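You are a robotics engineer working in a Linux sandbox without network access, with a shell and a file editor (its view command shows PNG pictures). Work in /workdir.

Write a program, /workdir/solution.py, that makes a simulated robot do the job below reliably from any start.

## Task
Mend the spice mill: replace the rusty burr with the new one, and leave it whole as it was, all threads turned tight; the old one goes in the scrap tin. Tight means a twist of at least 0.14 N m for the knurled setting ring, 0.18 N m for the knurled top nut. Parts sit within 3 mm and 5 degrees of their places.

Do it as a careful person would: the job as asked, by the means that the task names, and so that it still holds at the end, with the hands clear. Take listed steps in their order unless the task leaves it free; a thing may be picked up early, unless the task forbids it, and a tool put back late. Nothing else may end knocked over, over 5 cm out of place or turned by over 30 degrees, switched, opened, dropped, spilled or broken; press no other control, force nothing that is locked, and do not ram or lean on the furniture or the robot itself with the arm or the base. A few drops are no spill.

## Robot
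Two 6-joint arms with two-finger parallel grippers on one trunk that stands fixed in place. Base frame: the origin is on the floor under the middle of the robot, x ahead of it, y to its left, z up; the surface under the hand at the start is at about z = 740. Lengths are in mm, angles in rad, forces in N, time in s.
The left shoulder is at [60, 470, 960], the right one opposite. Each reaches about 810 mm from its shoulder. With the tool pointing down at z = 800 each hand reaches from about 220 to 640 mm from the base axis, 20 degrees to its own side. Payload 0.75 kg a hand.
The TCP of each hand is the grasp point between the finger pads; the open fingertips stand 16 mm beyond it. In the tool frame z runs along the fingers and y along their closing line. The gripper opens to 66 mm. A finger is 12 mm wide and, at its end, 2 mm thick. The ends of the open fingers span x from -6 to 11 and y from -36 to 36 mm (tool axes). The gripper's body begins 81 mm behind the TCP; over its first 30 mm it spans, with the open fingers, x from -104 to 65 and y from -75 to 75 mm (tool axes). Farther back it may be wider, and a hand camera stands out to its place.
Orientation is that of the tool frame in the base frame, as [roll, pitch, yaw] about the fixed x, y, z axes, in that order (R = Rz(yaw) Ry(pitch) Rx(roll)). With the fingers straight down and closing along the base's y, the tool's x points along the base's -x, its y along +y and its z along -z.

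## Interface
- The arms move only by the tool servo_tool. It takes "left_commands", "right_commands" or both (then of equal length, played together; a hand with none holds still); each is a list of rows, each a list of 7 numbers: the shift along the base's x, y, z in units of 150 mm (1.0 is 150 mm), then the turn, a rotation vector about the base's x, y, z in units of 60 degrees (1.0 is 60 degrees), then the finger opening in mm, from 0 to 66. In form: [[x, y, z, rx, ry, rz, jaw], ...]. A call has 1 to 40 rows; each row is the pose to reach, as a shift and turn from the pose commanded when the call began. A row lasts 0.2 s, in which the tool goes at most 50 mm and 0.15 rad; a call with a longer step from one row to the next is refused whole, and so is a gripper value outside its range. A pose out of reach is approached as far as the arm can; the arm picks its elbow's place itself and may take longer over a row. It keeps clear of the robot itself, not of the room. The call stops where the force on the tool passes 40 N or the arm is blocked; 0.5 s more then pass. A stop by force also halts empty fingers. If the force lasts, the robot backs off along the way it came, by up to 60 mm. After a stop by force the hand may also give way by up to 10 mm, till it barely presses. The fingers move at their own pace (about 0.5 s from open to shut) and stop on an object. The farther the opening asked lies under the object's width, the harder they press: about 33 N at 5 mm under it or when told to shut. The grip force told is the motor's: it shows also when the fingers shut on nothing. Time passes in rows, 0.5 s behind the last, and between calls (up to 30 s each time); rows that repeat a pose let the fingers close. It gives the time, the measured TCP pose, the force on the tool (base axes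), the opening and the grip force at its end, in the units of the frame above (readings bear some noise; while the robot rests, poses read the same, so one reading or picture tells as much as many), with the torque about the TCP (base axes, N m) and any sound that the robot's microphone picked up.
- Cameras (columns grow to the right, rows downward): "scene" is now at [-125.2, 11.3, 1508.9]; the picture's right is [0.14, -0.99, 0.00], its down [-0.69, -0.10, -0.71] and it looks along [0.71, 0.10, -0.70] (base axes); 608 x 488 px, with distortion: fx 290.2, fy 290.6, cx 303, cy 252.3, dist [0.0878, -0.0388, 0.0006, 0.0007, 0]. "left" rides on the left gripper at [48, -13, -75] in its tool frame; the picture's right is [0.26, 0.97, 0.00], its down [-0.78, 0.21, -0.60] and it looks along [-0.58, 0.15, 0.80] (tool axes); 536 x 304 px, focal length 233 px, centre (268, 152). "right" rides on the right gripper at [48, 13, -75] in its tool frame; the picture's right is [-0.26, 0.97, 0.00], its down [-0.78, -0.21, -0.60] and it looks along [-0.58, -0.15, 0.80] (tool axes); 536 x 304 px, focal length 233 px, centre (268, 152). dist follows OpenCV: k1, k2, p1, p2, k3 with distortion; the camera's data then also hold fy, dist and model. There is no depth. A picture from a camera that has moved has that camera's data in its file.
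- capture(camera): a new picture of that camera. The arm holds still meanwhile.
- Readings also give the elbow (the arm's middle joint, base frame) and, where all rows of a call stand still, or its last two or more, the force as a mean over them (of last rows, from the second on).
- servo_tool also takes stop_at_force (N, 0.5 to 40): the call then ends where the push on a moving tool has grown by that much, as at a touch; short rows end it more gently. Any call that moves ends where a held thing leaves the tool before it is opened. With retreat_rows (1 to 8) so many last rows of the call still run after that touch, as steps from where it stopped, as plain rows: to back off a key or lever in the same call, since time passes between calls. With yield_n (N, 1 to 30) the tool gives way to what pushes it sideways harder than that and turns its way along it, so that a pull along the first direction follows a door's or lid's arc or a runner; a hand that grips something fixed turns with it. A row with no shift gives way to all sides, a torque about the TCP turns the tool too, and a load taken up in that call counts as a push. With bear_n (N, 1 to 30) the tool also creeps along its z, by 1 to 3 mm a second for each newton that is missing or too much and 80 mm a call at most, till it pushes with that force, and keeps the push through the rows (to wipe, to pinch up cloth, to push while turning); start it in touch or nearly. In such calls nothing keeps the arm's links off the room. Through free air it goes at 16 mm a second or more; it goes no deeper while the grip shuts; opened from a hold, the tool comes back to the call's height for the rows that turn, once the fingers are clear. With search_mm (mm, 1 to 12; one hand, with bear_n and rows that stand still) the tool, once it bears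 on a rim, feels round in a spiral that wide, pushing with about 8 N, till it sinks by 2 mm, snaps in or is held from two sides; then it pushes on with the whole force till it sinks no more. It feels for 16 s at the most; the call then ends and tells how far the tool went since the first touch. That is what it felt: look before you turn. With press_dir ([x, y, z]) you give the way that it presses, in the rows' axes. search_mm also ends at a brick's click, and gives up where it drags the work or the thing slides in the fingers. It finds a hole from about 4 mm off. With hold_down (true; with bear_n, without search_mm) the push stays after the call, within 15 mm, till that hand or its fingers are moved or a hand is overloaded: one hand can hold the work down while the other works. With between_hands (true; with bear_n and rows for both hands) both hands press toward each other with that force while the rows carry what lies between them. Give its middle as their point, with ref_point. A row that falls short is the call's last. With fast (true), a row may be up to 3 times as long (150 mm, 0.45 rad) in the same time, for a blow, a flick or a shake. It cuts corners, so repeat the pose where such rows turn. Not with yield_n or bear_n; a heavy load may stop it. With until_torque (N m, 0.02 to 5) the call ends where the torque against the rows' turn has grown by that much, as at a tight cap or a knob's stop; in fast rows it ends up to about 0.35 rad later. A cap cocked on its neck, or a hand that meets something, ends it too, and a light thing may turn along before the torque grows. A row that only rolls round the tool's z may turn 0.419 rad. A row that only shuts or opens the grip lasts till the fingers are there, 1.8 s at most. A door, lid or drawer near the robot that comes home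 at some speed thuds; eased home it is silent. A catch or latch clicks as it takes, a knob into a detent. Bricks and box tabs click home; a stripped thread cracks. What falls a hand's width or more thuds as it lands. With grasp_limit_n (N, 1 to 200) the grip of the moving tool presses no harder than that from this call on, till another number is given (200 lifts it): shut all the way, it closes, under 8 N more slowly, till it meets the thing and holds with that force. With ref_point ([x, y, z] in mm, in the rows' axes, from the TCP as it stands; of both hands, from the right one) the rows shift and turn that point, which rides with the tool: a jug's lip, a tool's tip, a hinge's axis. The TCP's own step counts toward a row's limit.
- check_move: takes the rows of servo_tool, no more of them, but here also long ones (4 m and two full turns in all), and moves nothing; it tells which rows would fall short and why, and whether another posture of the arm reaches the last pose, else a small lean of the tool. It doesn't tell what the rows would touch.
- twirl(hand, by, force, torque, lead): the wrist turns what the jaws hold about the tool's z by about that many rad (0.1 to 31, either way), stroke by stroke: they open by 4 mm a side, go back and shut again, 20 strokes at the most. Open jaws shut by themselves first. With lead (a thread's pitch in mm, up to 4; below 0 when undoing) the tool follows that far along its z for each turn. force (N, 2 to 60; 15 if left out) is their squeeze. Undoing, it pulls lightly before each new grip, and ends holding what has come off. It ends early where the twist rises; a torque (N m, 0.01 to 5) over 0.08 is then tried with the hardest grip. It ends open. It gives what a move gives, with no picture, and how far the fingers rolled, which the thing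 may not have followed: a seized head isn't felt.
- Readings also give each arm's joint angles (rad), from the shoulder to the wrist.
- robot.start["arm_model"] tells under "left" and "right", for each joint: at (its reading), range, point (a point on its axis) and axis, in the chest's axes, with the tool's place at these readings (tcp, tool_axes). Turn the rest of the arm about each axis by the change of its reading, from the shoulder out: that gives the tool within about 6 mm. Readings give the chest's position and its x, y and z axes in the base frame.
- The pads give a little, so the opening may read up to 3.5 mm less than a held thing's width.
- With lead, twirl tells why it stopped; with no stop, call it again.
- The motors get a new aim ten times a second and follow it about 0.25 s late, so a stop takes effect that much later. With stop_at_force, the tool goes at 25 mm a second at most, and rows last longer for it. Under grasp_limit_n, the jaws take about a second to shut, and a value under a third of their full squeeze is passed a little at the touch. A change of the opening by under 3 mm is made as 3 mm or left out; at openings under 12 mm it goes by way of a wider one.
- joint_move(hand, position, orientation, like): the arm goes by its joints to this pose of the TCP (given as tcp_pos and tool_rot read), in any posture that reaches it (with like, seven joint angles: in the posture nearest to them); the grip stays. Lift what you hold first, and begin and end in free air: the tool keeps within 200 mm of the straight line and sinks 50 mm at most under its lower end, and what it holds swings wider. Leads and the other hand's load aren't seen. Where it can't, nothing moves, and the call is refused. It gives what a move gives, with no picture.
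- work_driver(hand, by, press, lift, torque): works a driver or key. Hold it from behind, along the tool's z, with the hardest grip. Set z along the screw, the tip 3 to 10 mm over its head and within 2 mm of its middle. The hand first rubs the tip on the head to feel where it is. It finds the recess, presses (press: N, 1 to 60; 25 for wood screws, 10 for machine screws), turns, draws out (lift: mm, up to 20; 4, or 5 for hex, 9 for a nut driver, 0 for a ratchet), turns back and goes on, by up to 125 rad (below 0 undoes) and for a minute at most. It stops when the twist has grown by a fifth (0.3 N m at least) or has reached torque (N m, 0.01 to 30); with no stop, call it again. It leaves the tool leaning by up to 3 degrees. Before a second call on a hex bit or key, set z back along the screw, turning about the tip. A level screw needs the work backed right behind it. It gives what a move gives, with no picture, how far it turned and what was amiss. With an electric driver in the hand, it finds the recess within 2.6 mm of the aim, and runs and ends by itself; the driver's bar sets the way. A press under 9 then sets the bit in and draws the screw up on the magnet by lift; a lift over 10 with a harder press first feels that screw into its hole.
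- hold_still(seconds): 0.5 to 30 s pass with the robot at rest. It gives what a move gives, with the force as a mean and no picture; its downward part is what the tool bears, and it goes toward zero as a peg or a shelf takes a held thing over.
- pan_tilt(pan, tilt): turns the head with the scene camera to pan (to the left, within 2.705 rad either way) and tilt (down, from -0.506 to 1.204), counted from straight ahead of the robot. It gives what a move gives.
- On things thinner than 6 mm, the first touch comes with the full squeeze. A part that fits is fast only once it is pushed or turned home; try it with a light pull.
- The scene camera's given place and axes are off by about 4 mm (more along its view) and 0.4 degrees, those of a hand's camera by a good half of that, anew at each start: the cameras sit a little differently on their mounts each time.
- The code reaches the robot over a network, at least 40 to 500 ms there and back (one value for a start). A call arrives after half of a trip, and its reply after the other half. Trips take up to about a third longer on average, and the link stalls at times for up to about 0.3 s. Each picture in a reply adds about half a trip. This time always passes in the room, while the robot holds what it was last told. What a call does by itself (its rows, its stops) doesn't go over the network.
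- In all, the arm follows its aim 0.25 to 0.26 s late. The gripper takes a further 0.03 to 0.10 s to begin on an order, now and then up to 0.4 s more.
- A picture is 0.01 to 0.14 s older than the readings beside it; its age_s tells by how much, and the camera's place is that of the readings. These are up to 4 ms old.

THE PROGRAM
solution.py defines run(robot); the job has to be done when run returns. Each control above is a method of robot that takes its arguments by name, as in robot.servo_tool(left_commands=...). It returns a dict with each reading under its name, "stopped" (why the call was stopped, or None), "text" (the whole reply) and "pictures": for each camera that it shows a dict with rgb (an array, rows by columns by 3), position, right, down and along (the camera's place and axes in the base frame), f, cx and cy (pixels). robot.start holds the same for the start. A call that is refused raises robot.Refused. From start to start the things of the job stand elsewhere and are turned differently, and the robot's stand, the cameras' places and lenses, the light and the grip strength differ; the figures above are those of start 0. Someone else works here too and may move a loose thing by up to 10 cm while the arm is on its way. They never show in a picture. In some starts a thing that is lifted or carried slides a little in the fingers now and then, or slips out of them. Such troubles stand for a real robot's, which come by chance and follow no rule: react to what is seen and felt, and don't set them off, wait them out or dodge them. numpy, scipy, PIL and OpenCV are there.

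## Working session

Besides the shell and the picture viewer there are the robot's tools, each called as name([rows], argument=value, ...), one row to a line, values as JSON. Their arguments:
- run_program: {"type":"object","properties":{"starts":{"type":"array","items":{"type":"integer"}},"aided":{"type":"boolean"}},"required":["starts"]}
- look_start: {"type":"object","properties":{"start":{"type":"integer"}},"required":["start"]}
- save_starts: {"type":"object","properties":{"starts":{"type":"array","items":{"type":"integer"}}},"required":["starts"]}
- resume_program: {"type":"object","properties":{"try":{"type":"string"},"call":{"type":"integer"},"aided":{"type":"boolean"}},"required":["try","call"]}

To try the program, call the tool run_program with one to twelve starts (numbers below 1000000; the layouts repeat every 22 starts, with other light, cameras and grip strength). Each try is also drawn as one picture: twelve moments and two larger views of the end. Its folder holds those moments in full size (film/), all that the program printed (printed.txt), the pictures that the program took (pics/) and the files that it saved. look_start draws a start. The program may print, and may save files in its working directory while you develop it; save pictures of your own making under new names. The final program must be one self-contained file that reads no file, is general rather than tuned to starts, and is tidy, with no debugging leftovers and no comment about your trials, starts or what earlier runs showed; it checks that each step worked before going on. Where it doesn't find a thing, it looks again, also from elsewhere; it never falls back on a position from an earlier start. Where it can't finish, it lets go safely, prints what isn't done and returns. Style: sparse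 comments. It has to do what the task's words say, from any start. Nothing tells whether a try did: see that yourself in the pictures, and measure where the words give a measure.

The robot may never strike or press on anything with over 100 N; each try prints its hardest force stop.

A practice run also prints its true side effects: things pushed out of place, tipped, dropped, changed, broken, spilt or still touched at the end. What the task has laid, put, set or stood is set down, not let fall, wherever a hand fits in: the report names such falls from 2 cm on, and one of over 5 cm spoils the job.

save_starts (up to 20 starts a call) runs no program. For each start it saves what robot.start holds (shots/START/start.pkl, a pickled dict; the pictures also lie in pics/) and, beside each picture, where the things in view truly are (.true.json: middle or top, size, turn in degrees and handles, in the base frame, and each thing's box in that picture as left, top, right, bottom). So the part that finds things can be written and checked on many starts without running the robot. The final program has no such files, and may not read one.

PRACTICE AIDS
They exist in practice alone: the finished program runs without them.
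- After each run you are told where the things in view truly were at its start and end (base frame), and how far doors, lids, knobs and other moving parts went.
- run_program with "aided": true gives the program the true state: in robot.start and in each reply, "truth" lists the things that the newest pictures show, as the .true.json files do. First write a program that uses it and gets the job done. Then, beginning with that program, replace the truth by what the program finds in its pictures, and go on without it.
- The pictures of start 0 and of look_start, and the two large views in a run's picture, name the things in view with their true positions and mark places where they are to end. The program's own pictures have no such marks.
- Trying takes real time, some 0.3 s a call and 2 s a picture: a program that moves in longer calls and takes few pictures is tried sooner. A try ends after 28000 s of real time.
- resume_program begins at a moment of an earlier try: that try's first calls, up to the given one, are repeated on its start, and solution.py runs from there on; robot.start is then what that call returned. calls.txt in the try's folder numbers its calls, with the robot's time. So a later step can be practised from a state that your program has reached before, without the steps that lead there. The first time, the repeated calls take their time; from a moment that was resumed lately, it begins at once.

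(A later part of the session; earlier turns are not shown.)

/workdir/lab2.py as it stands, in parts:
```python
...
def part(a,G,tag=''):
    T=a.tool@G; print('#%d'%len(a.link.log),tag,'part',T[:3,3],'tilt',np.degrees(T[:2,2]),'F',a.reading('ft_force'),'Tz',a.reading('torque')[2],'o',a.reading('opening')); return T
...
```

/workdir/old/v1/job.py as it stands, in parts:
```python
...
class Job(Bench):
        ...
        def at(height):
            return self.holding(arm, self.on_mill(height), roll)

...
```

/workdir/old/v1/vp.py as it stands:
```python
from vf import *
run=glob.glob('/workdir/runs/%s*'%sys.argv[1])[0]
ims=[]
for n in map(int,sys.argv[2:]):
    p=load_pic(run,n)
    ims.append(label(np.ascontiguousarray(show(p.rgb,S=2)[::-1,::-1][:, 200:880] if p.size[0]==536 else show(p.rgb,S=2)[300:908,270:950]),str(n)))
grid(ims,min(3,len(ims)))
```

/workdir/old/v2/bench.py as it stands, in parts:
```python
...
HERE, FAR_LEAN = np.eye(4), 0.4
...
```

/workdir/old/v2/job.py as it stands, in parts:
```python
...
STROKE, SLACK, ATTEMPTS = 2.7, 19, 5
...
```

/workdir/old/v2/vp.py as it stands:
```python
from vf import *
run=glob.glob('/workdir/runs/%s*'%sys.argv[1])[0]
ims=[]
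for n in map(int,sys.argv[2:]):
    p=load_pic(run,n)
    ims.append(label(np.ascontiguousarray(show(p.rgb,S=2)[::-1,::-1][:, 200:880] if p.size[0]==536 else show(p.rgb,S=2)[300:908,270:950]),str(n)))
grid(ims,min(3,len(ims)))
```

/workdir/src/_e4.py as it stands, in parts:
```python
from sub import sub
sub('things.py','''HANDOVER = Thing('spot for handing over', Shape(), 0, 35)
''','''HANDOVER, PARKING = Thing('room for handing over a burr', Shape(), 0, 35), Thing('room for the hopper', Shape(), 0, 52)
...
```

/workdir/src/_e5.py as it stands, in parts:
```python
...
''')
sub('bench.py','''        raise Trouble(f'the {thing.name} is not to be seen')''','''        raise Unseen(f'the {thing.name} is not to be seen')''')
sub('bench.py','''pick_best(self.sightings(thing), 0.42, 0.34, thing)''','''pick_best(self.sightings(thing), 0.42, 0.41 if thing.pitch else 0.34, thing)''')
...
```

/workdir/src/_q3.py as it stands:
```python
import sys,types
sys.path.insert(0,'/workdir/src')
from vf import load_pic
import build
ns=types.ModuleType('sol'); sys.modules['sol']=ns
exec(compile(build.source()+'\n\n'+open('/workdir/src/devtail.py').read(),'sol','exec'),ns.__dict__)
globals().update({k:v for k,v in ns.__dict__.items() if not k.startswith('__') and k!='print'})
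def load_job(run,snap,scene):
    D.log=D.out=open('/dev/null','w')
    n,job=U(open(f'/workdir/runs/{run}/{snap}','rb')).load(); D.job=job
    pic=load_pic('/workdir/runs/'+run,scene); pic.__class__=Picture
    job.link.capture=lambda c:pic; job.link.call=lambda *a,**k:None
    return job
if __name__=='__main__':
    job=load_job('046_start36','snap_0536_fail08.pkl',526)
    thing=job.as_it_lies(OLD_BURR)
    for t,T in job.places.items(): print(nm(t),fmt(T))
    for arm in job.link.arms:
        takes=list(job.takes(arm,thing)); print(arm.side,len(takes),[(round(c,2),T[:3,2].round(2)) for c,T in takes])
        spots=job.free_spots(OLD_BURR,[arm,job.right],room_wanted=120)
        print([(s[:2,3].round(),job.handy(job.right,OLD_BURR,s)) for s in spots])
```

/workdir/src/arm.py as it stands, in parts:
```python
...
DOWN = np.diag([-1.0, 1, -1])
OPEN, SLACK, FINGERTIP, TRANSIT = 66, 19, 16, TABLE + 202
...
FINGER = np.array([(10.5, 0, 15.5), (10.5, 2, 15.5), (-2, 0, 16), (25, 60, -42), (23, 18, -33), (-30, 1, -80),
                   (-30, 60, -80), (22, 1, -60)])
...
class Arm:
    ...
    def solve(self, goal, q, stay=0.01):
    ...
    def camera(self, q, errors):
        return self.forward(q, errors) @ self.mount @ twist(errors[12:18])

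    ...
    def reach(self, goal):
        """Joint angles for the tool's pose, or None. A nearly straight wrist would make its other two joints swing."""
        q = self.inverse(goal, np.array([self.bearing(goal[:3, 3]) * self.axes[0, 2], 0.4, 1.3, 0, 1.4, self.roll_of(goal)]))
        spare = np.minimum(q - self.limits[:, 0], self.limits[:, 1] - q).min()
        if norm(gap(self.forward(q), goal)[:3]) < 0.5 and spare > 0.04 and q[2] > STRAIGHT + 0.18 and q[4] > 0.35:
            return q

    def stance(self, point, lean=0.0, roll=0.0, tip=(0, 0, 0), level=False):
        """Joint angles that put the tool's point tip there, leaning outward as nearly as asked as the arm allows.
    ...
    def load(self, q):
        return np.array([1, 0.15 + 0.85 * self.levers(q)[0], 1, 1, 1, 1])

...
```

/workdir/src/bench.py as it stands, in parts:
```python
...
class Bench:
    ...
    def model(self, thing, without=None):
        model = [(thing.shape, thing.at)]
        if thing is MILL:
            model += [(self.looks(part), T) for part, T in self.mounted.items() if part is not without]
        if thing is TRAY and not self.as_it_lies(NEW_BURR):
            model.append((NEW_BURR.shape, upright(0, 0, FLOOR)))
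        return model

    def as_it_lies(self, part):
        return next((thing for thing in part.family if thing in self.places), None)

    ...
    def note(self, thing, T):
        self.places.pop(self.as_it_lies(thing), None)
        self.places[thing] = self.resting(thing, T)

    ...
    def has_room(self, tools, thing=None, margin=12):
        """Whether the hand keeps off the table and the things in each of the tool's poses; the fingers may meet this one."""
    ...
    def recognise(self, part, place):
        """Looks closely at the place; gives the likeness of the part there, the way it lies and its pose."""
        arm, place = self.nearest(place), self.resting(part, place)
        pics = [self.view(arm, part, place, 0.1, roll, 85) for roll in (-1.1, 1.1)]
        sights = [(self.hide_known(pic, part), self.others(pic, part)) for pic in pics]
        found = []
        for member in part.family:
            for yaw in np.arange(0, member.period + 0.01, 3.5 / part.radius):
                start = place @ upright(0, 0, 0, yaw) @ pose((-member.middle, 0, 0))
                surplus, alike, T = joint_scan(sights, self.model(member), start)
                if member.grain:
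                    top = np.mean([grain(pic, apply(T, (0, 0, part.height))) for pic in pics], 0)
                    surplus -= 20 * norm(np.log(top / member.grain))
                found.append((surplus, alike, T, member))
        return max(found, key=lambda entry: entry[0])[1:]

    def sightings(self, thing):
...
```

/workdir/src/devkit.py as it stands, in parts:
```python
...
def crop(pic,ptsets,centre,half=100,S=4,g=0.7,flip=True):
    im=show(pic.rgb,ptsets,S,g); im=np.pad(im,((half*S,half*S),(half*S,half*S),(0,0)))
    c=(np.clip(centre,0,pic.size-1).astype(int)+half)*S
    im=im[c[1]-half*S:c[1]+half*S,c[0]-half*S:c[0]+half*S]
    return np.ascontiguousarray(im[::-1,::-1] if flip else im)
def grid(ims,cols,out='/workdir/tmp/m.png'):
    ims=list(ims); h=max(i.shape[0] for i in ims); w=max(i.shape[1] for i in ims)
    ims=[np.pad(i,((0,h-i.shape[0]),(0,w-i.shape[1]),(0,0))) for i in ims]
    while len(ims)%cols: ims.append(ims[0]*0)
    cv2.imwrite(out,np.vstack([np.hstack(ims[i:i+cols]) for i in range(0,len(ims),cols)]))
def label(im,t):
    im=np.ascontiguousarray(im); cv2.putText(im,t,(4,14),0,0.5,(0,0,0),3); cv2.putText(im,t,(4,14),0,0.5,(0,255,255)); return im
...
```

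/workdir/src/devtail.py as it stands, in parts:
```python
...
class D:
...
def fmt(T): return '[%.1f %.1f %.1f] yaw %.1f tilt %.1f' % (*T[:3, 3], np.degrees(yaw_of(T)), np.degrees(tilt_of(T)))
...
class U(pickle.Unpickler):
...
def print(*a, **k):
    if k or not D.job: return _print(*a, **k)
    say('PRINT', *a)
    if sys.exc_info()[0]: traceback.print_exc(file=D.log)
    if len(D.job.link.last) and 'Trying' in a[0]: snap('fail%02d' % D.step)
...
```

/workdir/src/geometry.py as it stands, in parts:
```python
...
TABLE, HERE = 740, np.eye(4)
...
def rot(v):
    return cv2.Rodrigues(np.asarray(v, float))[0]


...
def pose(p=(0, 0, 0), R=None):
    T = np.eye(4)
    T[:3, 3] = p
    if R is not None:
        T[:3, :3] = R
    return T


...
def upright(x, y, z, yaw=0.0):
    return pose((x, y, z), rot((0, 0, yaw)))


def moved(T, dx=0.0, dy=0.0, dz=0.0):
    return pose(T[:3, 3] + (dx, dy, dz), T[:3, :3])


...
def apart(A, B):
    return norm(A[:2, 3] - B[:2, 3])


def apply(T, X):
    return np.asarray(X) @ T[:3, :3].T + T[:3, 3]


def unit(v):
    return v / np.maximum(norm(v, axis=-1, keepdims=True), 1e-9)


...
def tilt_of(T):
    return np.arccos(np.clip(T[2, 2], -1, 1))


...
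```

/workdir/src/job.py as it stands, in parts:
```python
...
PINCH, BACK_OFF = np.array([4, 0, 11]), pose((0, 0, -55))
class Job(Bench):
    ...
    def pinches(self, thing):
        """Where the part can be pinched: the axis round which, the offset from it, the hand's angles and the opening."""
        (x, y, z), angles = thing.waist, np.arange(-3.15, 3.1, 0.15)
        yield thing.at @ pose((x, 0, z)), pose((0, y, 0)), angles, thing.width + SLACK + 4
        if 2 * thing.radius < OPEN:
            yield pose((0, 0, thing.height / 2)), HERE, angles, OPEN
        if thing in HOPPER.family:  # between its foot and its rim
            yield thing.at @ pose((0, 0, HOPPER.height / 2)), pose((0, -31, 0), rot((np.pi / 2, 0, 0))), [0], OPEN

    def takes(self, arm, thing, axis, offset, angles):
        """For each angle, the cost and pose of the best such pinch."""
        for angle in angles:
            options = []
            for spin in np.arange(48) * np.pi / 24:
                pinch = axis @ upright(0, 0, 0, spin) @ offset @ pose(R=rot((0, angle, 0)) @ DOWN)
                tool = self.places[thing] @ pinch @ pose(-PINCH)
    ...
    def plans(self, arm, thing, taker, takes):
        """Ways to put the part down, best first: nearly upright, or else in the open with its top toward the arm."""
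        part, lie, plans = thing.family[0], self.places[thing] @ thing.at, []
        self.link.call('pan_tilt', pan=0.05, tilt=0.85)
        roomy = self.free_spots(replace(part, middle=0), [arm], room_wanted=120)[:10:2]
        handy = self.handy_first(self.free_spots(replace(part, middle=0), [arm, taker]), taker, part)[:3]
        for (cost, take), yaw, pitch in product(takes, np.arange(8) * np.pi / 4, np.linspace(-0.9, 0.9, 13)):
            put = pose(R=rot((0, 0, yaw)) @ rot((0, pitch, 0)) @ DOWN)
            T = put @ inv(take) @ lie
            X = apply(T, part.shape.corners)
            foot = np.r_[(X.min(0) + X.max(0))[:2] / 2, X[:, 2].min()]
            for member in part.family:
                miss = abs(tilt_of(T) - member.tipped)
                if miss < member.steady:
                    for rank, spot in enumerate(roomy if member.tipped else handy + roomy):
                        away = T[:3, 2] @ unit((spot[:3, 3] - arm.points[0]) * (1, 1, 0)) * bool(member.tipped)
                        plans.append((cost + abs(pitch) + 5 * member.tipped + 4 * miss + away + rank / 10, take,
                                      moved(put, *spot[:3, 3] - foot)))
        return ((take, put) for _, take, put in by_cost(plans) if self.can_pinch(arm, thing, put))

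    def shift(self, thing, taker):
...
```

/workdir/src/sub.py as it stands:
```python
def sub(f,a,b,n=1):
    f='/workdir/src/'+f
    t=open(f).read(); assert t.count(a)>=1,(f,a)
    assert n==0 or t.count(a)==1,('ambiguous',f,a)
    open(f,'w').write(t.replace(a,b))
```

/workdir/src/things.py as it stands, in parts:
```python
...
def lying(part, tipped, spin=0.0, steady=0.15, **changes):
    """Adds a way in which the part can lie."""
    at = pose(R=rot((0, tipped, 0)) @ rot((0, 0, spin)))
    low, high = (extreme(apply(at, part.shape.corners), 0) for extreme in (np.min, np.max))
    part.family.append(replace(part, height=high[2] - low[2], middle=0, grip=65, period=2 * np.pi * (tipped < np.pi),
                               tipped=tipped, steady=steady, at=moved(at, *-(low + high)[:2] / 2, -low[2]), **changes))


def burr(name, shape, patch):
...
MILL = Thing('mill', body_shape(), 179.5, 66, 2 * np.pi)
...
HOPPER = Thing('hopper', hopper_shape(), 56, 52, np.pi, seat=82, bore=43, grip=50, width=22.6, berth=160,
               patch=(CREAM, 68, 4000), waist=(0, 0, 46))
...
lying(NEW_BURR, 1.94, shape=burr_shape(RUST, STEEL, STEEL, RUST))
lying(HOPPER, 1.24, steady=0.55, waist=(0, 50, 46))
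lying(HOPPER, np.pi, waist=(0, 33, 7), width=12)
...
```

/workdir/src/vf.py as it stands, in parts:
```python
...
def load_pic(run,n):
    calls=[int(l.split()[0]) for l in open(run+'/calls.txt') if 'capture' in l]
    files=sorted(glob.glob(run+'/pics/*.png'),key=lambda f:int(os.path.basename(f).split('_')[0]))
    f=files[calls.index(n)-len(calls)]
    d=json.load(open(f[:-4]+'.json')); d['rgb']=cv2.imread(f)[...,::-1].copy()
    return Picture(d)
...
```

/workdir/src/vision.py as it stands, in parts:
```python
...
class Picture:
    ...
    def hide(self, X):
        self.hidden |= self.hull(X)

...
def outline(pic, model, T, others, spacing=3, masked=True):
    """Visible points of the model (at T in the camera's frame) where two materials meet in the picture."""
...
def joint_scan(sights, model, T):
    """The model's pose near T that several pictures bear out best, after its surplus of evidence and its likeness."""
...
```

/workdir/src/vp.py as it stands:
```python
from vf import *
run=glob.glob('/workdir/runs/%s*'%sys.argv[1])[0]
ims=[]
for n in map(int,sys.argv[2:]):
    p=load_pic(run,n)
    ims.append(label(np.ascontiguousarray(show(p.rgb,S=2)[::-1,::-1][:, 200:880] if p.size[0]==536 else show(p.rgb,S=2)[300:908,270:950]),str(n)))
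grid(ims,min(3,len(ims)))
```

```bash
cd /workdir/src; python vp.py 060_start94 481 549 575 602 495 498; grep -n "recognise\|glance\|sight" ../runs/060_start94/log.txt | cut -c1-170 | head -40; ls ../runs/060_start94/*.pkl
```

```text
13:    sight True misfit 7.1
42:  * #473 918s recognise 0.48 hopper* hint [555. 339.] [553.3 339.0 740.0] yaw -178.7 tilt 0.0 TRUE#473 [566.0, 331.0] foot 716.0 yaw -96.0 tilt 71
54:    sight True misfit 12.7
72:  * #498 1005s recognise 0.42 hopper* hint [559. 342.] [553.9 337.9 740.0] yaw 173.5 tilt 0.0 TRUE#498 [566.0, 331.0] foot 714.0 yaw -100.0 tilt 71
79:  * #504 1044s recognise 0.19 hopper* hint [679. 294.] [702.7 325.9 740.0] yaw 7.7 tilt 0.0 TRUE#504 [566.0, 331.0] foot 714.0 yaw -100.0 tilt 71
88:  * #512 1091s recognise 0.06 hopper* hint [460. -78.] [427.9 -51.5 744.0] yaw 115.7 tilt 0.0 TRUE#512 [566.0, 331.0] foot 714.0 yaw -100.0 tilt 71
99:  * #522 1139s recognise 0.18 hopper* hint [700. 276.] [700.3 306.1 740.0] yaw 7.7 tilt 0.0 TRUE#522 [566.0, 331.0] foot 714.0 yaw -100.0 tilt 71
114:  * #536 1194s recognise 0.08 hopper* hint [475. -51.] [444.7 -87.5 744.0] yaw -66.9 tilt 0.0 TRUE#536 [566.0, 331.0] foot 714.0 yaw -100.0 tilt 71
131:    sight True misfit 12.0
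150:  * #567 1288s recognise 0.44 hopper* hint [569. 342.] [559.7 336.4 740.0] yaw 165.8 tilt 0.0 TRUE#567 [571.0, 331.0] foot 714.0 yaw -107.0 tilt 71
162:    sight True misfit 1.8
181:  * #593 1378s recognise 0.53 hopper* hint [579. 341.] [568.5 337.7 740.0] yaw 150.4 tilt 0.0 TRUE#593 [578.0, 329.0] foot 716.0 yaw -124.0 tilt 71
194:    sight True misfit 0.6
214:  * #621 1472s recognise 0.40 hopper* hint [579. 338.] [578.9 337.9 740.0] yaw 165.8 tilt 0.0 TRUE#621 [590.0, 329.0] foot 714.0 yaw -111.0 tilt 71
221:  * #627 1510s recognise 0.16 hopper* hint [687. 281.] [697.7 316.9 740.0] yaw 7.7 tilt 0.0 TRUE#627 [590.0, 329.0] foot 714.0 yaw -111.0 tilt 71
230:  * #635 1554s recognise 0.07 hopper* hint [459. -79.] [424.7 -77.3 744.0] yaw 50.1 tilt 0.0 TRUE#635 [590.0, 329.0] foot 714.0 yaw -111.0 tilt 71
249:  * #653 1617s recognise 0.07 hopper* hint [474. -55.] [439.7 -38.9 744.0] yaw 115.7 tilt 0.0 TRUE#653 [590.0, 329.0] foot 714.0 yaw -111.0 tilt 71
283:    sight True misfit 3.5
310:  * #697 1731s recognise 0.79 hopper hint [386. 318.] [369.8 311.2 740.0] yaw 127.3 tilt 0.0 TRUE#697 [377.0, 306.0] foot 740.0 yaw -53.0 tilt 0
316:    sight True misfit 0.5
320:    sight True misfit 5.7
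334:  * #711 1786s held sight mill like 0.94 [494.6 178.5 740.0] yaw -133.0 tilt 0.0
335:    sight True misfit 0.6
352:    sight True misfit 18.9
357:    sight True misfit 23.7
369:    sight True misfit 1.4
374:    sight True misfit 1.9
385:    sight True misfit 2.3
396:    sight True misfit 20.0
401:    sight True misfit 22.4
../runs/060_start94/fits.pkl
../runs/060_start94/moves.pkl
../runs/060_start94/snap_0436_step11.pkl
../runs/060_start94/snap_0660_fail11.pkl
../runs/060_start94/snap_0664_step11.pkl
../runs/060_start94/snap_0711_grip.pkl
../runs/060_start94/snap_0729_step12.pkl
```

View /workdir/tmp/m.png

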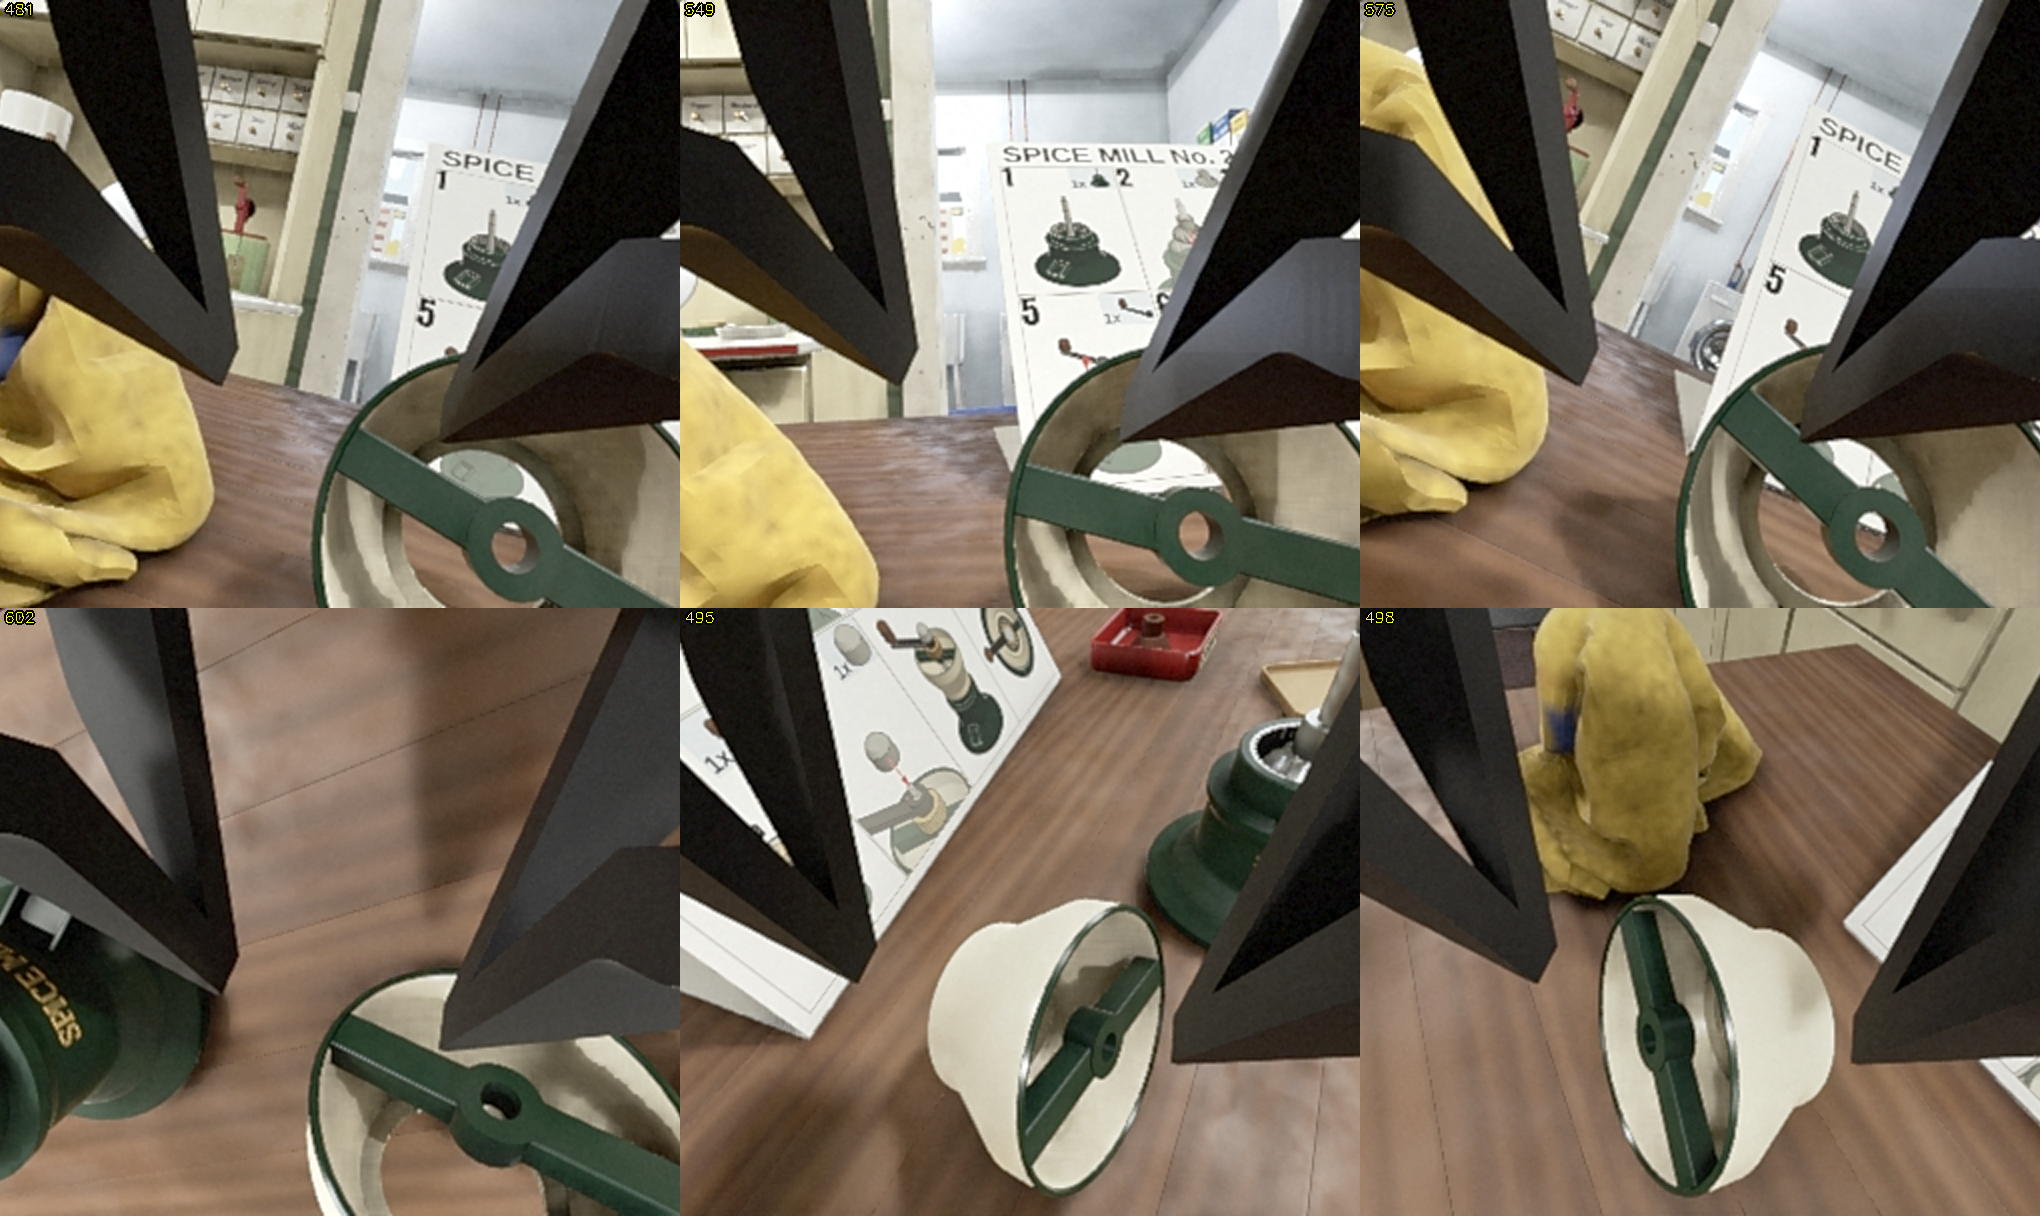

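```bash
cd /workdir/src; grep -n "def evidence" -A22 vision.py; grep -n "def joint_scan" -A28 vision.py; cat vf.py | head -30; grep -n "takes\|recognise\|pinches\|carry" devtail.py
```

```text
181:def evidence(pic, model, T, others):
182-    """How many points of the model's outline the picture bears out."""
183-    _, uv, normal, contrast = outline(pic, model, T, others)
184-    if not len(uv):
185-        return 0
186-    sides = pic.sample(uv[:, None] + np.array([[-1.2], [1.2]]) * normal[:, None])
187-    return likeness(sides[:, 1] - sides[:, 0], contrast).sum()
188-
189-
190-@dataclass
191-class Fit:
192-    pose: np.ndarray
193-    info: np.ndarray
194-    likeness: float
195-    score: float  # less than the likeness where much of the thing is out of sight
196-
197-
198-def refine(pic, model, T, spread, others=(), reaches=(6, 4, 3, 2)):
199-    """Fits the model's pose to the picture's edges; spread is the covariance of a twist of T."""
200-    x, prior = np.zeros(6), inv(spread)
201-    for reach in reaches:
202-        now = T @ twist(x)
203-        X, uv, normal, contrast = outline(pic, model, now, others)
250:def joint_scan(sights, model, T):
251-    """The model's pose near T that several pictures bear out best, after its surplus of evidence and its likeness."""
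252-    shifts = grid(36, 1.8)
253-    maps = [support(pic, model, T, shifts.reshape(-1, 3), others, 300) for pic, others in sights]
254-    total, in_sight, points = map(np.array, zip(*maps))
255-    surplus = (total - 0.33 * in_sight).reshape(-1, *shifts.shape[:2])
256-    surplus = sum(cv2.dilate(each, np.ones((3, 3))) + 0.01 * each for each in surplus).ravel()
257-    best = surplus.argmax()
258-    seen = in_sight[:, best].sum()
259-    alike = (0.33 + surplus[best] / (seen + 40)) * min(1, 4 * seen / points.sum())
260-    return surplus[best], alike, moved(T, *shifts.reshape(-1, 3)[best])
261-
262-
263-def grain(pic, point):
264-    """How dark the darkest spot is within 8 mm of the point, and how striped the surface."""
265-    points = grid(9, 0.5)
266-    light, within = pic.sample(pic.project(apply(inv(pic.camera), points + point)))[..., 0], norm(points, axis=-1) < 8
267-    spots, stripes = cv2.morphologyEx(light, cv2.MORPH_BLACKHAT, disc(9)), abs(light - cv2.GaussianBlur(light, (0, 0), 2))
268-    return spots[within].max() + 0.01, np.median(stripes[within]) + 0.001
269-
270-
271-def best_of(fits):
272-    return max(filter(None, fits), key=lambda fit: fit.score, default=None)
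273-
274-
275-def best_fit(pic, model, T, spread, radius, swing, others=(), reaches=(6, 4, 3, 2)):
276-    """Searches within radius of T (base frame) and turned by up to swing; the turn is then searched again on the spot."""
277-    def yaws(step):
278-        return np.linspace(-swing, swing, 2 * int(swing / step + 0.6) + 1) * (swing > 0.4 * step)
import sys,os
from devkit import *
def load_pic(run,n):
    calls=[int(l.split()[0]) for l in open(run+'/calls.txt') if 'capture' in l]
    files=sorted(glob.glob(run+'/pics/*.png'),key=lambda f:int(os.path.basename(f).split('_')[0]))
    f=files[calls.index(n)-len(calls)]
    d=json.load(open(f[:-4]+'.json')); d['rgb']=cv2.imread(f)[...,::-1].copy()
    return Picture(d)
def shp(b,x):
    s=Shape(); s.bands,s.boxes=b,x; return s
if __name__=='__main__':
    run=glob.glob('/workdir/runs/%s*'%sys.argv[1])[0]; lo,hi=int(sys.argv[2]),int(sys.argv[3]); half=int(sys.argv[4]) if len(sys.argv)>4 else 100
    ims=[]
    for n,cam,fit,model,others in pickle.load(open(run+'/fits.pkl','rb')):
        if not lo<=n<=hi: continue
        pic=load_pic(run,n); model=[(shp(b,x),at) for b,x,at in model]; others=[(shp(b,x),at) for b,x,at in others]
        if fit:
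            uv=outline(pic,model,fit[0],others)[1]
            ims.append(label(crop(pic,[uv],uv.mean(0) if len(uv) else pic.centre,half,max(1,int(round(200/half))),flip=False),'%d %.2f'%(n,fit[1])))
        else: ims.append(label(crop(pic,[],pic.centre,half,max(1,int(round(200/half))),flip=False),'%d none'%n))
    grid(ims,min(4,len(ims)))
98:wrap_method(Bench, 'recognise', lambda self, r, thing, place: say('recognise', '%.2f' % r[0], nm(r[2]), 'hint', place[:2, 3].round(), fmt(r[1]), tr(thing)))
99:wrap_method(Job, 'carry', None, lambda self, arm, thing, *r: say('FOUND shift', arm.side, nm(thing), 'take', r[0][:3, 3].round(), r[0][:3, 2], 'side %.2f' % r[0][2, 1], 'put', r[1][:3, 3].round(), r[1][:3, 2], 'tilt %.0f' % np.degrees(tilt_of(r[1] @ inv(r[0]) @ self.places[thing] @ thing.at))))
```

```bash
cd /workdir/src; cat > _e.py <<'E'
from sub import sub
sub('things.py','''tipped=tipped, steady=steady, at=moved(at, *-(low + high)[:2] / 2, -low[2]), **changes))
''','''tipped=tipped, steady=steady, at=moved(at, *-(low + high)[:2] / 2, -low[2]), **changes))
    return part.family[-1]
''')
sub('things.py','''lying(HOPPER, 1.24, steady=0.55, waist=(0, 50, 46))''','''HOPPER_ON_SIDE = lying(HOPPER, 1.24, steady=0.55, waist=(0, 50, 46), width=7)''')
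sub('bench.py','''        return max(found, key=lambda entry: entry[0])[1:]
''','''        _, alike, T, member = max(found, key=lambda entry: entry[0])
        if member is HOPPER_ON_SIDE and alike > 0.25:  # its bridge may have rolled to any angle
            rolled = [member.at @ upright(0, 0, 0, spin) for spin in np.arange(0, np.pi, 0.12)]
            member.at = max(rolled, key=lambda at: joint_scan(sights, [(member.shape, at)], T)[0])
            _, alike, T = joint_scan(sights, self.model(member), T)
        return alike, T, member
''')
sub('job.py','''        """Where the part can be pinched: the axis round which, the offset from it, the hand's angles and the opening."""
        (x, y, z), angles = thing.waist, np.arange(-3.15, 3.1, 0.15)
        yield thing.at @ pose((x, 0, z)), pose((0, y, 0)), angles, thing.width + SLACK + 4
        if 2 * thing.radius < OPEN:
            yield pose((0, 0, thing.height / 2)), HERE, angles, OPEN
        if thing in HOPPER.family:  # between its foot and its rim
            yield thing.at @ pose((0, 0, HOPPER.height / 2)), pose((0, -31, 0), rot((np.pi / 2, 0, 0))), [0], OPEN

    def takes(self, arm, thing, axis, offset, angles):
        """For each angle, the cost and pose of the best such pinch."""
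        for angle in angles:
            options = []
            for spin in np.arange(48) * np.pi / 24:
''','''        """Kinds of pinch: an axis of the part, the spins round it, the offset from it, the hand's angles, its opening."""
        (x, y, z), spins, angles = thing.waist, np.arange(48) * np.pi / 24, np.arange(-3.15, 3.1, 0.15)
        off_bridge = spins[abs(np.sin(spins)) < 0.72] if thing is HOPPER_ON_SIDE else spins
        yield thing.at @ pose((x, 0, z)), off_bridge, pose((0, y, 0)), angles, thing.width + SLACK + 4
        if thing is HOPPER_ON_SIDE:  # between its foot and its rim
            yield thing.at @ pose((0, 0, HOPPER.height / 2)), spins, pose((0, -31, 0), rot((np.pi / 2, 0, 0))), [0], OPEN
        if 2 * thing.radius < OPEN:
            yield pose((0, 0, thing.height / 2)), spins, HERE, angles, OPEN

    def takes(self, arm, thing, axis, spins, offset, angles):
        """For each angle, the cost and pose of the best such pinch."""
        for angle in angles:
            options = []
            for spin in spins:
''')
E
python _e.py; cat > _s5.py <<'E'
from _q3 import *
import sys
from vf import load_pic
import devkit
P=lambda *a: sys.stdout.write(' '.join(map(str,a))+'\n')
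job=load_job('059_start94','snap_0436_step11.pkl',430)
h=job.as_it_lies(HOPPER)
ims=[]
for run,ns,xy in ('059_start94',(433,436),(318,327)),('060_start94',(495,498),(554,338)),('060_start94',(618,621),(579,338)):
    it=iter(ns)
    def view(arm,*a):
        pic=load_pic('/workdir/runs/'+run,next(it)); pic.__class__=Picture
        pic.q=arm.solve(pic.camera@inv(arm.mount),arm.stance(np.r_[xy,880.],0.1,-1.1 if len(seen)==0 else 1.1)); pic.camera=arm.camera(pic.q,arm.errors)
        for side in 1,-1: pic.hide(apply(inv(arm.lens),(FINGER+(0,33,0))*(1,side,1)))
        seen.append(pic); return pic
    seen=[]; job.view=view
    t0=time.time()
    alike,T,m=job.recognise(HOPPER,upright(*xy,740))
    P(run,ns,'%.2f'%alike,fmt(T),'bridge z %.2f'%m.at[2,0],'%.0fs'%(time.time()-t0))
    for pic in seen:
        uv=outline(pic,job.model(m),inv(pic.camera)@T,[])[1]
        ims.append(devkit.label(devkit.crop(pic,[uv],uv.mean(0),100,2,flip=False),''))
    job.note(m,T)
    for k,(*pinch,jaw) in enumerate(job.pinches(m)):
        takes=list(job.takes(job.left,m,*pinch)); plan=takes and next(job.plans(job.left,m,job.left,takes),None)
        if plan:
            take,put=plan; S=inv(T@m.at)@take
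            P('  kind',k,jaw,'take',take[:3,3].round(),take[:3,2].round(2),'side %.2f'%take[2,1],'in shape',apply(S,PINCH).round(),S[:3,2].round(2),'put',put[:3,2].round(2),'tilt %.0f'%np.degrees(tilt_of(put@inv(take)@T@m.at)))
devkit.grid(ims,3)
E
timeout 550 python _s5.py
```

```text
059_start94 (433, 436) 0.69 [318.0 327.0 740.0] yaw 162.0 tilt 0.0 bridge z -0.23 36s
  kind 1 66 take [334. 326. 824.] [-0.31  0.09 -0.95] side 0.32 in shape [-8. 30. 28.] [ 0.26 -0.97 -0.  ] put [ 0.  0. -1.] tilt 90
060_start94 (495, 498) 0.59 [554.0 339.8 740.0] yaw 173.5 tilt 0.0 bridge z -0.12 35s
  kind 1 66 take [569. 367. 814.] [-0.32 -0.58 -0.75] side 0.32 in shape [-22.  22.  28.] [ 0.71 -0.71 -0.  ] put [ 0.  0. -1.] tilt 90
060_start94 (618, 621) 0.53 [577.2 336.2 740.0] yaw 162.0 tilt 0.0 bridge z 0.14 36s
```

```bash
cd /workdir/src; cat > _s6.py <<'E'
from _q3 import *
import sys
P=lambda *a: sys.stdout.write(' '.join(map(str,a))+'\n')
job=load_job('059_start94','snap_0436_step11.pkl',430)
h=job.as_it_lies(HOPPER); at0=h.at.copy()
arm=job.left
h.at=at0@upright(0,0,0,np.pi/2-0.12); job.note(h,upright(554,340,740,np.radians(173.5)))
axis,spins,offset,angles,jaw=next(job.pinches(h))
for spin in np.arange(48)*np.pi/24:
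    row=''
    for angle in np.arange(-1.5,1.6,0.15):
        tool=job.places[h]@axis@upright(0,0,0,spin)@offset@pose(R=rot((0,angle,0))@DOWN)@pose(-PINCH)
        if tool[2,2]>-0.55: row+='.'; continue
        way = [tool] + [moved(tool @ BACK_OFF, dz=dz) for dz in (0, 50, 100, 150)]
        tips = apply(tool, [(4, side * (h.width + SLACK) / 2, FINGERTIP) for side in (-1, 1)])
        row+='T' if tips[:,2].min()<TABLE else 'R' if not job.has_room(way,h) else 'A' if not all(arm.reach(T) is not None for T in way[:2]) else '#'
    P('%4.0f'%np.degrees(spin),'ok ' if abs(np.sin(spin))<0.72 else '   ',row,'z %.0f side %.2f'%(tool[2,3],tool[2,1]))
E
python _s6.py
```

```text
   0 ok  ..................... z 835 side 0.94
   7 ok  ..................... z 837 side 0.95
  15 ok  ..................... z 838 side 0.94
  22 ok  ..................... z 838 side 0.91
  30 ok  ..................... z 837 side 0.87
  38 ok  ...............RRRR.. z 836 side 0.81
  45 ok  ..............RRRRRRR z 833 side 0.74
  52     .............#RRRRRRR z 830 side 0.66
  60     .............#RRRRRRR z 826 side 0.57
  68     ............##RRRRRRR z 822 side 0.46
  75     ............#ARRRRRRR z 817 side 0.35
  82     ............#ARRRRRRR z 812 side 0.23
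  90     ............AARRRRRRR z 806 side 0.11
  98     ............AARRRRRRR z 800 side -0.01
 105     ............AARRRRRRR z 793 side -0.13
 112     ............AARRRRRRR z 787 side -0.25
 120     ............R#RRRRRRR z 781 side -0.37
 128     ............RRRRRRRRR z 775 side -0.48
 135 ok  .............RRRRRRRR z 769 side -0.58
 142 ok  .............RRRRRRRR z 763 side -0.68
 150 ok  ..............TTTTTTT z 758 side -0.76
 158 ok  ...............TTTT.. z 754 side -0.82
 165 ok  ..................... z 750 side -0.88
 172 ok  ..................... z 746 side -0.92
 180 ok  ..................... z 744 side -0.94
 188 ok  ..................... z 742 side -0.95
 195 ok  ..................... z 741 side -0.94
 202 ok  ..................... z 741 side -0.91
 210 ok  ..................... z 742 side -0.87
 218 ok  ..TTTT............... z 743 side -0.81
 225 ok  RRRRRRR.............. z 746 side -0.74
 232     RRRRRRRR............. z 749 side -0.66
 240     RRRRRRRR............. z 753 side -0.57
 248     RRRRRRRRR............ z 757 side -0.46
 255     RRRRRRRRR............ z 762 side -0.35
 262     RRRRRRRRR............ z 768 side -0.23
 270     RRRRRRRRR............ z 773 side -0.11
 278     RRRRRRRRR............ z 779 side 0.01
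 285     RRRRRRRRR............ z 786 side 0.13
 292     RRRRRRARR............ z 792 side 0.25
 300     RRRRRRAAA............ z 798 side 0.37
 307     RRRRRRAAA............ z 804 side 0.48
 315 ok  RRRRRRAA............. z 810 side 0.58
 322 ok  RRRRRRAA............. z 816 side 0.68
 330 ok  RRRRRRA.............. z 821 side 0.76
 338 ok  ..RRRR............... z 826 side 0.82
 345 ok  ..................... z 829 side 0.88
 352 ok  ..................... z 833 side 0.92
```

```bash
cd /workdir/src; cat > _e.py <<'E'
from sub import sub
sub('job.py','''spins[abs(np.sin(spins)) < 0.72]''','''spins[abs(np.sin(spins)) < 0.8]''')
sub('job.py','''                if miss < member.steady:
                    for rank, spot in enumerate(roomy if member.tipped else handy + roomy):
                        away = T[:3, 2] @ unit((spot[:3, 3] - arm.points[0]) * (1, 1, 0)) * bool(member.tipped)
                        plans.append((cost + abs(pitch) + 5 * member.tipped + 4 * miss + away + rank / 10, take,
                                      moved(put, *spot[:3, 3] - foot)))
''','''                if miss < member.steady:
                    level_bridge = abs(T[2, 1]) * (member is HOPPER_ON_SIDE)
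                    awkward = cost + abs(pitch) + 5 * member.tipped + 4 * miss + 2.5 * level_bridge
                    for rank, spot in enumerate(roomy if member.tipped else handy + roomy):
                        away = T[:3, 2] @ unit((spot[:3, 3] - arm.points[0]) * (1, 1, 0)) * bool(member.tipped)
                        plans.append((awkward + away + rank / 10, take, moved(put, *spot[:3, 3] - foot)))
''')
E
python _e.py; cat > _s4.py <<'E'
from _q3 import *
import sys
P=lambda *a: sys.stdout.write(' '.join(map(str,a))+'\n')
job=load_job('059_start94','snap_0436_step11.pkl',430)
h=job.as_it_lies(HOPPER); at0=h.at.copy()
def plan_for(h):
    for k,(*pinch,jaw) in enumerate(job.pinches(h)):
        for arm in job.link.arms:
            takes=list(job.takes(arm,h,*pinch))
            plan=takes and next(job.plans(arm,h,job.left,takes),None)
            if plan: return k,arm,plan
for spin in 90,45:
  for xy in (318,327),(370,310),(380,240),(520,320),(400,50),(600,200):
    row=[]
    t0=time.time()
    for yaw in np.arange(0,360,45):
        h.at=at0@upright(0,0,0,np.radians(spin))
        job.note(h,upright(*xy,740,np.radians(yaw)))
        r=plan_for(h)
        if not r: row.append('-'); continue
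        k,arm,(take,put)=r
        T=put@inv(take)@job.places[h]@h.at
        res='%d%s%.0f'%(k,arm.side[0],np.degrees(tilt_of(T)))
        if k:
            mid=apply(T,(0,0,13)); job.note(h,upright(*mid[:2],740,np.arctan2(T[1,2],T[0,2])))
            s=np.arctan2(T[2,1],-T[2,0]); h.at=at0@upright(0,0,0,s)
            r=plan_for(h); res+='@%d,%d,b%d>%s'%(*mid[:2],np.degrees(s),r and r[0])
        row.append(res)
    P(spin,xy,' '.join(row),'%.0fs'%(time.time()-t0)); sys.stdout.flush()
E
timeout 550 python _s4.py
```

```text
90 (318, 327) 0l0 0l0 0l0 1l90@535,345,b90>0 1l90@535,345,b90>0 1l90@535,345,b90>0 0l0 0l0 4s
90 (370, 310) 0l0 0l0 0l0 1l90@534,345,b90>0 1l90@535,345,b90>0 0l0 0l0 1l90@534,345,b140>0 4s
90 (380, 240) 1l90@535,345,b90>0 0l0 0l0 0l0 0l0 0l0 0l0 1l90@535,345,b90>0 3s
90 (520, 320) 1l90@410,34,b90>0 0l0 0l0 1l90@410,34,b90>0 0l0 1l90@410,34,b90>0 - 1l90@410,34,b90>0 4s
90 (400, 50) 1l90@534,345,b90>0 1l90@534,345,b90>0 1l90@534,345,b147>0 0l0 0l0 0l0 0r0 0r0 3s
90 (600, 200) 1l90@534,345,b177>0 - 0l0 - - 1l90@410,34,b32>0 - 1l90@534,345,b147>0 5s
45 (318, 327) 0l0 0l0 0l0 0l0 1l90@385,54,b2>0 0l0 0l0 0l0 4s
45 (370, 310) 0l0 0l0 0l0 0l0 0l0 0l0 0l0 1l90@385,54,b0>0 4s
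45 (380, 240) 1l90@385,54,b2>0 0l0 0l0 0l0 0l0 0l0 0l0 1l90@385,54,b2>0 4s
45 (520, 320) 1l90@410,34,b2>0 0l0 0l0 0l0 0l0 0l0 - 1l90@410,34,b2>0 5s
45 (400, 50) 1l90@515,354,b2>0 1l90@515,354,b2>0 0l0 1r90@345,-259,b0>0 0l0 0l0 0r0 0r0 6s
45 (600, 200) 1l90@534,345,b90>0 - 0l0 0l0 - 1l90@534,344,b4>0 - 1l90@395,34,b8>0 7s
```

```bash
cd /workdir/src; cat > _e.py <<'E'
from sub import sub
sub('job.py','''                    level_bridge = abs(T[2, 1]) * (member is HOPPER_ON_SIDE)
                    awkward = cost + abs(pitch) + 5 * member.tipped + 4 * miss + 2.5 * level_bridge
''','''                    level_bridge = T[2, 1] ** 2 * (member is HOPPER_ON_SIDE)
                    awkward = cost + abs(pitch) + 5 * member.tipped + 4 * miss + 3 * level_bridge
''')
E
python _e.py; timeout 300 python _s4.py | head -3; sed -n 108,176p devtail.py
```

```text
90 (318, 327) 0l0 0l0 0l0 1l90@385,54,b38>1 1l90@385,54,b38>1 1l90@385,54,b38>1 0l0 0l0 4s
90 (370, 310) 0l0 0l0 0l0 1l90@385,54,b38>1 1l90@385,54,b38>1 0l0 0l0 1l90@534,345,b140>0 4s
90 (380, 240) 1l90@385,54,b38>1 0l0 0l0 0l0 0l0 0l0 0l0 1l90@385,54,b38>1 4s
    if sys.exc_info()[0]: traceback.print_exc(file=D.log)
    if len(D.job.link.last) and 'Trying' in a[0]: snap('fail%02d' % D.step)
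wrap_method(Job, 'tighten', lambda self, r, *a: say('tighten', self.left.held.name, np.round(a, 3), '%.3f' % r))
wrap_method(Job, 'comes_loose', lambda self, r, *a: say('loose', r))
def before_learn(self, tip, z): D.e = self.errors.copy(); say('touch', self.side, 'error %.1f' % (apply(self.tool, tip)[2] - z), 'F', self.reading('ft_force'), 'lag %.1f' % (self.tool[2, 3] - self.forward(self.aim - SAG * self.load(self.q))[2, 3]))
wrap_method(Arm, 'learn_height', lambda self, r, tip, z: say('   mount', self.errors[12:15], 'was', D.e[12:15]), before_learn)
D.moves = []
def before_send(self, aims, *a, **k): D.before = (self.q.copy(), self.aim.copy(), SAG)
def after_send(self, r, aims, jaw=None, **k):
    D.moves.append(dict(n=D.n, side=self.side, q0=D.before[0], aim0=D.before[1], sag=D.before[2], aims=np.array(aims), q=self.q.copy(), load=self.load(self.q), by=sys._getframe(2).f_code.co_name,
                        free=sys._getframe(2).f_locals.get('free'), qr=self.reading('joint angles')[JOINTS] * self.signs, read=self.read, t=self.link.last['time'], text=self.link.last['text'], held=self.held and self.held.name, opts=k, F=self.reading('ft_force'), jaw=jaw))
wrap_method(Arm, 'send', after_send, before_send)
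_attempt = Job.attempt
def attempt(self, step, name):
    if D.refail: step, D.refail = (self.recover,), False
    if step in self.steps():
        D.step = i = list(self.steps()).index(step)
        if STOP is not None and i >= STOP: raise SystemExit
        snap('step%02d' % i)
        say('== step', i, name, 'wall %.0f' % (time.time() - D.t0))
    return _attempt(self, step, name)
Job.attempt = attempt
def run(robot):
    D.robot, D.log, D.out, D.refail = robot, open('log.txt', 'w'), open('out.txt', 'w'), False
    try:
        if RESUME:
            D.n, D.job = U(open(RESUME, 'rb')).load(); D.step = int(RESUME[-6:-4]); D.refail = 'fail' in RESUME
            D.job.lost = [e[1] if isinstance(e, tuple) else e for e in D.job.lost]
            D.job.done = {s for i, s in enumerate(D.job.steps()) if i in D.job.done}
        else:
            D.job = Job(robot)
        D.job.work()
    except SystemExit:
        pass
    except Exception:
        traceback.print_exc(file=D.out); say('ERROR', traceback.format_exc().strip().split('\n')[-1])
    say('end, wall %.0f' % (time.time() - D.t0))
    pickle.dump(D.fits, open('fits.pkl', 'wb')); pickle.dump(D.moves, open('moves.pkl', 'wb'))
DROP = 0      # mean path (mm) near the mill before a practice drop
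DROP_ONLY = None
_send = Arm.send
def send(self, aims, jaw=None, **k):
    job, part = D.job, self.held
    if DROP and part and not k and jaw is None and self.lean is not None and not job.is_on_thread(part):
        key = (part.name, D.step >= 9)
        if not hasattr(job, 'dropped'): job.dropped, job.rng = set(), np.random.default_rng(int(job.places[MILL][0, 3] * 1000))
        if key not in job.dropped and (DROP_ONLY is None or part.name in DROP_ONLY):
            last = self.forward(self.aim) @ self.grip
            for i, aim in enumerate(aims):
                T = self.forward(aim) @ self.grip
                d, last = norm(T[:3, 3] - last[:3, 3]), T
                if apart(T, job.places[MILL]) < 70 and job.rng.random() < 1 - np.exp(-d / DROP):
                    job.dropped.add(key)
                    _send(self, aims[:i + 1])
                    T = self.tool @ self.grip
                    say('FOUND lab drop', part.name, 'off %.0f height %.0f' % (apart(T, job.places[MILL]), T[2, 3] - TABLE))
                    self.held = None
                    _send(self, [self.aim], self.width + 8); _send(self, [self.aim] * 3)
                    self.held = part
                    return _send(self, [self.aim], 0) and _send(self, aims[i:])
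    return _send(self, aims, jaw, **k)
Arm.send = send
wrap_method(Job, 'feel_for', lambda self, r, part, h: say('FOUND felt', part.name, r, tr(part)))
WALL = 1e9
_call = Link.call
def call(self, *a, **k):
    if time.time() - D.t0 > WALL: say('ERROR out of wall time'); raise SystemExit
    return _call(self, *a, **k)
Link.call = call
Traceback (most recent call last):
  File "/workdir/src/_s4.py", line 29, in <module>
    P(spin,xy,' '.join(row),'%.0fs'%(time.time()-t0)); sys.stdout.flush()
                                                       ~~~~~~~~~~~~~~~~^^
BrokenPipeError: [Errno 32] Broken pipe
Exception ignored on flushing sys.stdout:
BrokenPipeError: [Errno 32] Broken pipe
```

```bash
cd /workdir/src; cat > _e.py <<'E'
from sub import sub
sub('job.py','''                        away = T[:3, 2] @ unit((spot[:3, 3] - arm.points[0]) * (1, 1, 0)) * bool(member.tipped)
                        plans.append((awkward + away + rank / 10, take, moved(put, *spot[:3, 3] - foot)))
''','''                        away = T[:3, 2] @ unit((spot[:3, 3] - arm.points[0]) * (1, 1, 0))
                        crowded = max(5 - apart(moved(spot, *100 * T[:3, 2]), self.places[MILL]) / 40, 0)
                        plans.append((awkward + (away + crowded) * bool(member.tipped) + rank / 10, take,
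                                      moved(put, *spot[:3, 3] - foot)))
''')
E
python _e.py; timeout 300 python _s4.py; grep -n "def apart" -A3 geometry.py; cat > _mk.py <<'E'
from _q3 import *
D.log=D.out=open('/dev/null','w')
n,job=U(open('/workdir/runs/059_start94/snap_0436_step11.pkl','rb')).load(); print(n, job.lost)
E
python _mk.py; grep -n "def snap" -A12 devtail.py
```

```text
90 (318, 327) 0l0 0l0 0l0 1l90@385,54,b38>1 1l90@385,54,b38>1 1l90@385,54,b38>1 0l0 0l0 5s
90 (370, 310) 0l0 0l0 0l0 1l90@385,54,b38>1 1l90@385,54,b38>1 0l0 0l0 1l90@535,329,b131>0 5s
90 (380, 240) 1l90@385,54,b38>1 0l0 0l0 0l0 0l0 0l0 0l0 1l90@385,54,b38>1 4s
90 (520, 320) 1l90@355,54,b38>0 0l0 0l0 1l90@355,54,b38>0 0l0 1l90@355,54,b38>0 - 1l90@355,54,b38>0 4s
90 (400, 50) 1l90@515,354,b38>0 1l90@515,354,b38>0 1l90@515,354,b147>0 0l0 0l0 0l0 0r0 0r0 4s
90 (600, 200) 1l90@535,329,b169>0 - 0l0 - - 1l90@515,354,b23>0 - 1l90@535,329,b139>0 5s
45 (318, 327) 0l0 0l0 0l0 0l0 1l90@535,329,b10>0 0l0 0l0 0l0 4s
45 (370, 310) 0l0 0l0 0l0 0l0 0l0 0l0 0l0 1l90@535,329,b18>0 4s
45 (380, 240) 1l90@535,329,b10>0 0l0 0l0 0l0 0l0 0l0 0l0 1l90@535,329,b10>0 5s
45 (520, 320) 1l90@355,54,b10>0 0l0 0l0 0l0 0l0 0l0 - 1l90@355,54,b10>0 6s
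45 (400, 50) 1l90@535,329,b10>0 1l90@535,329,b10>0 0l0 1r90@345,-259,b9>0 0l0 0l0 0r0 0r0 6s
45 (600, 200) 1l90@515,354,b38>0 - 0l0 0l0 - 1l90@535,329,b12>0 - 1l90@535,329,b25>0 7s
72:def apart(A, B):
73-    return norm(A[:2, 3] - B[:2, 3])
74-
75-
436 []
33:def snap(tag):
34-    last = D.job.link.last
35-    D.job.link.last = {k: v for k, v in last.items() if k != 'pictures'}
36-    for a in D.job.link.arms: getattr(a, 'reply', {}).pop('pictures', None)
37-    done, D.job.done = D.job.done, [i for i, s in enumerate(D.job.steps()) if s in D.job.done]
38-    with open('snap_%04d_%s.pkl' % (D.n, tag), 'wb') as f: P(f).dump((D.n, D.job))
39-    D.job.done = done
40-    D.job.link.last = last
41-def wrap_method(cls, name, after=None, before=None):
42-    if not hasattr(cls, name): return
43-    inner = getattr(cls, name)
44-    def outer(self, *a, **k):
45-        if before: before(self, *a, **k)
```

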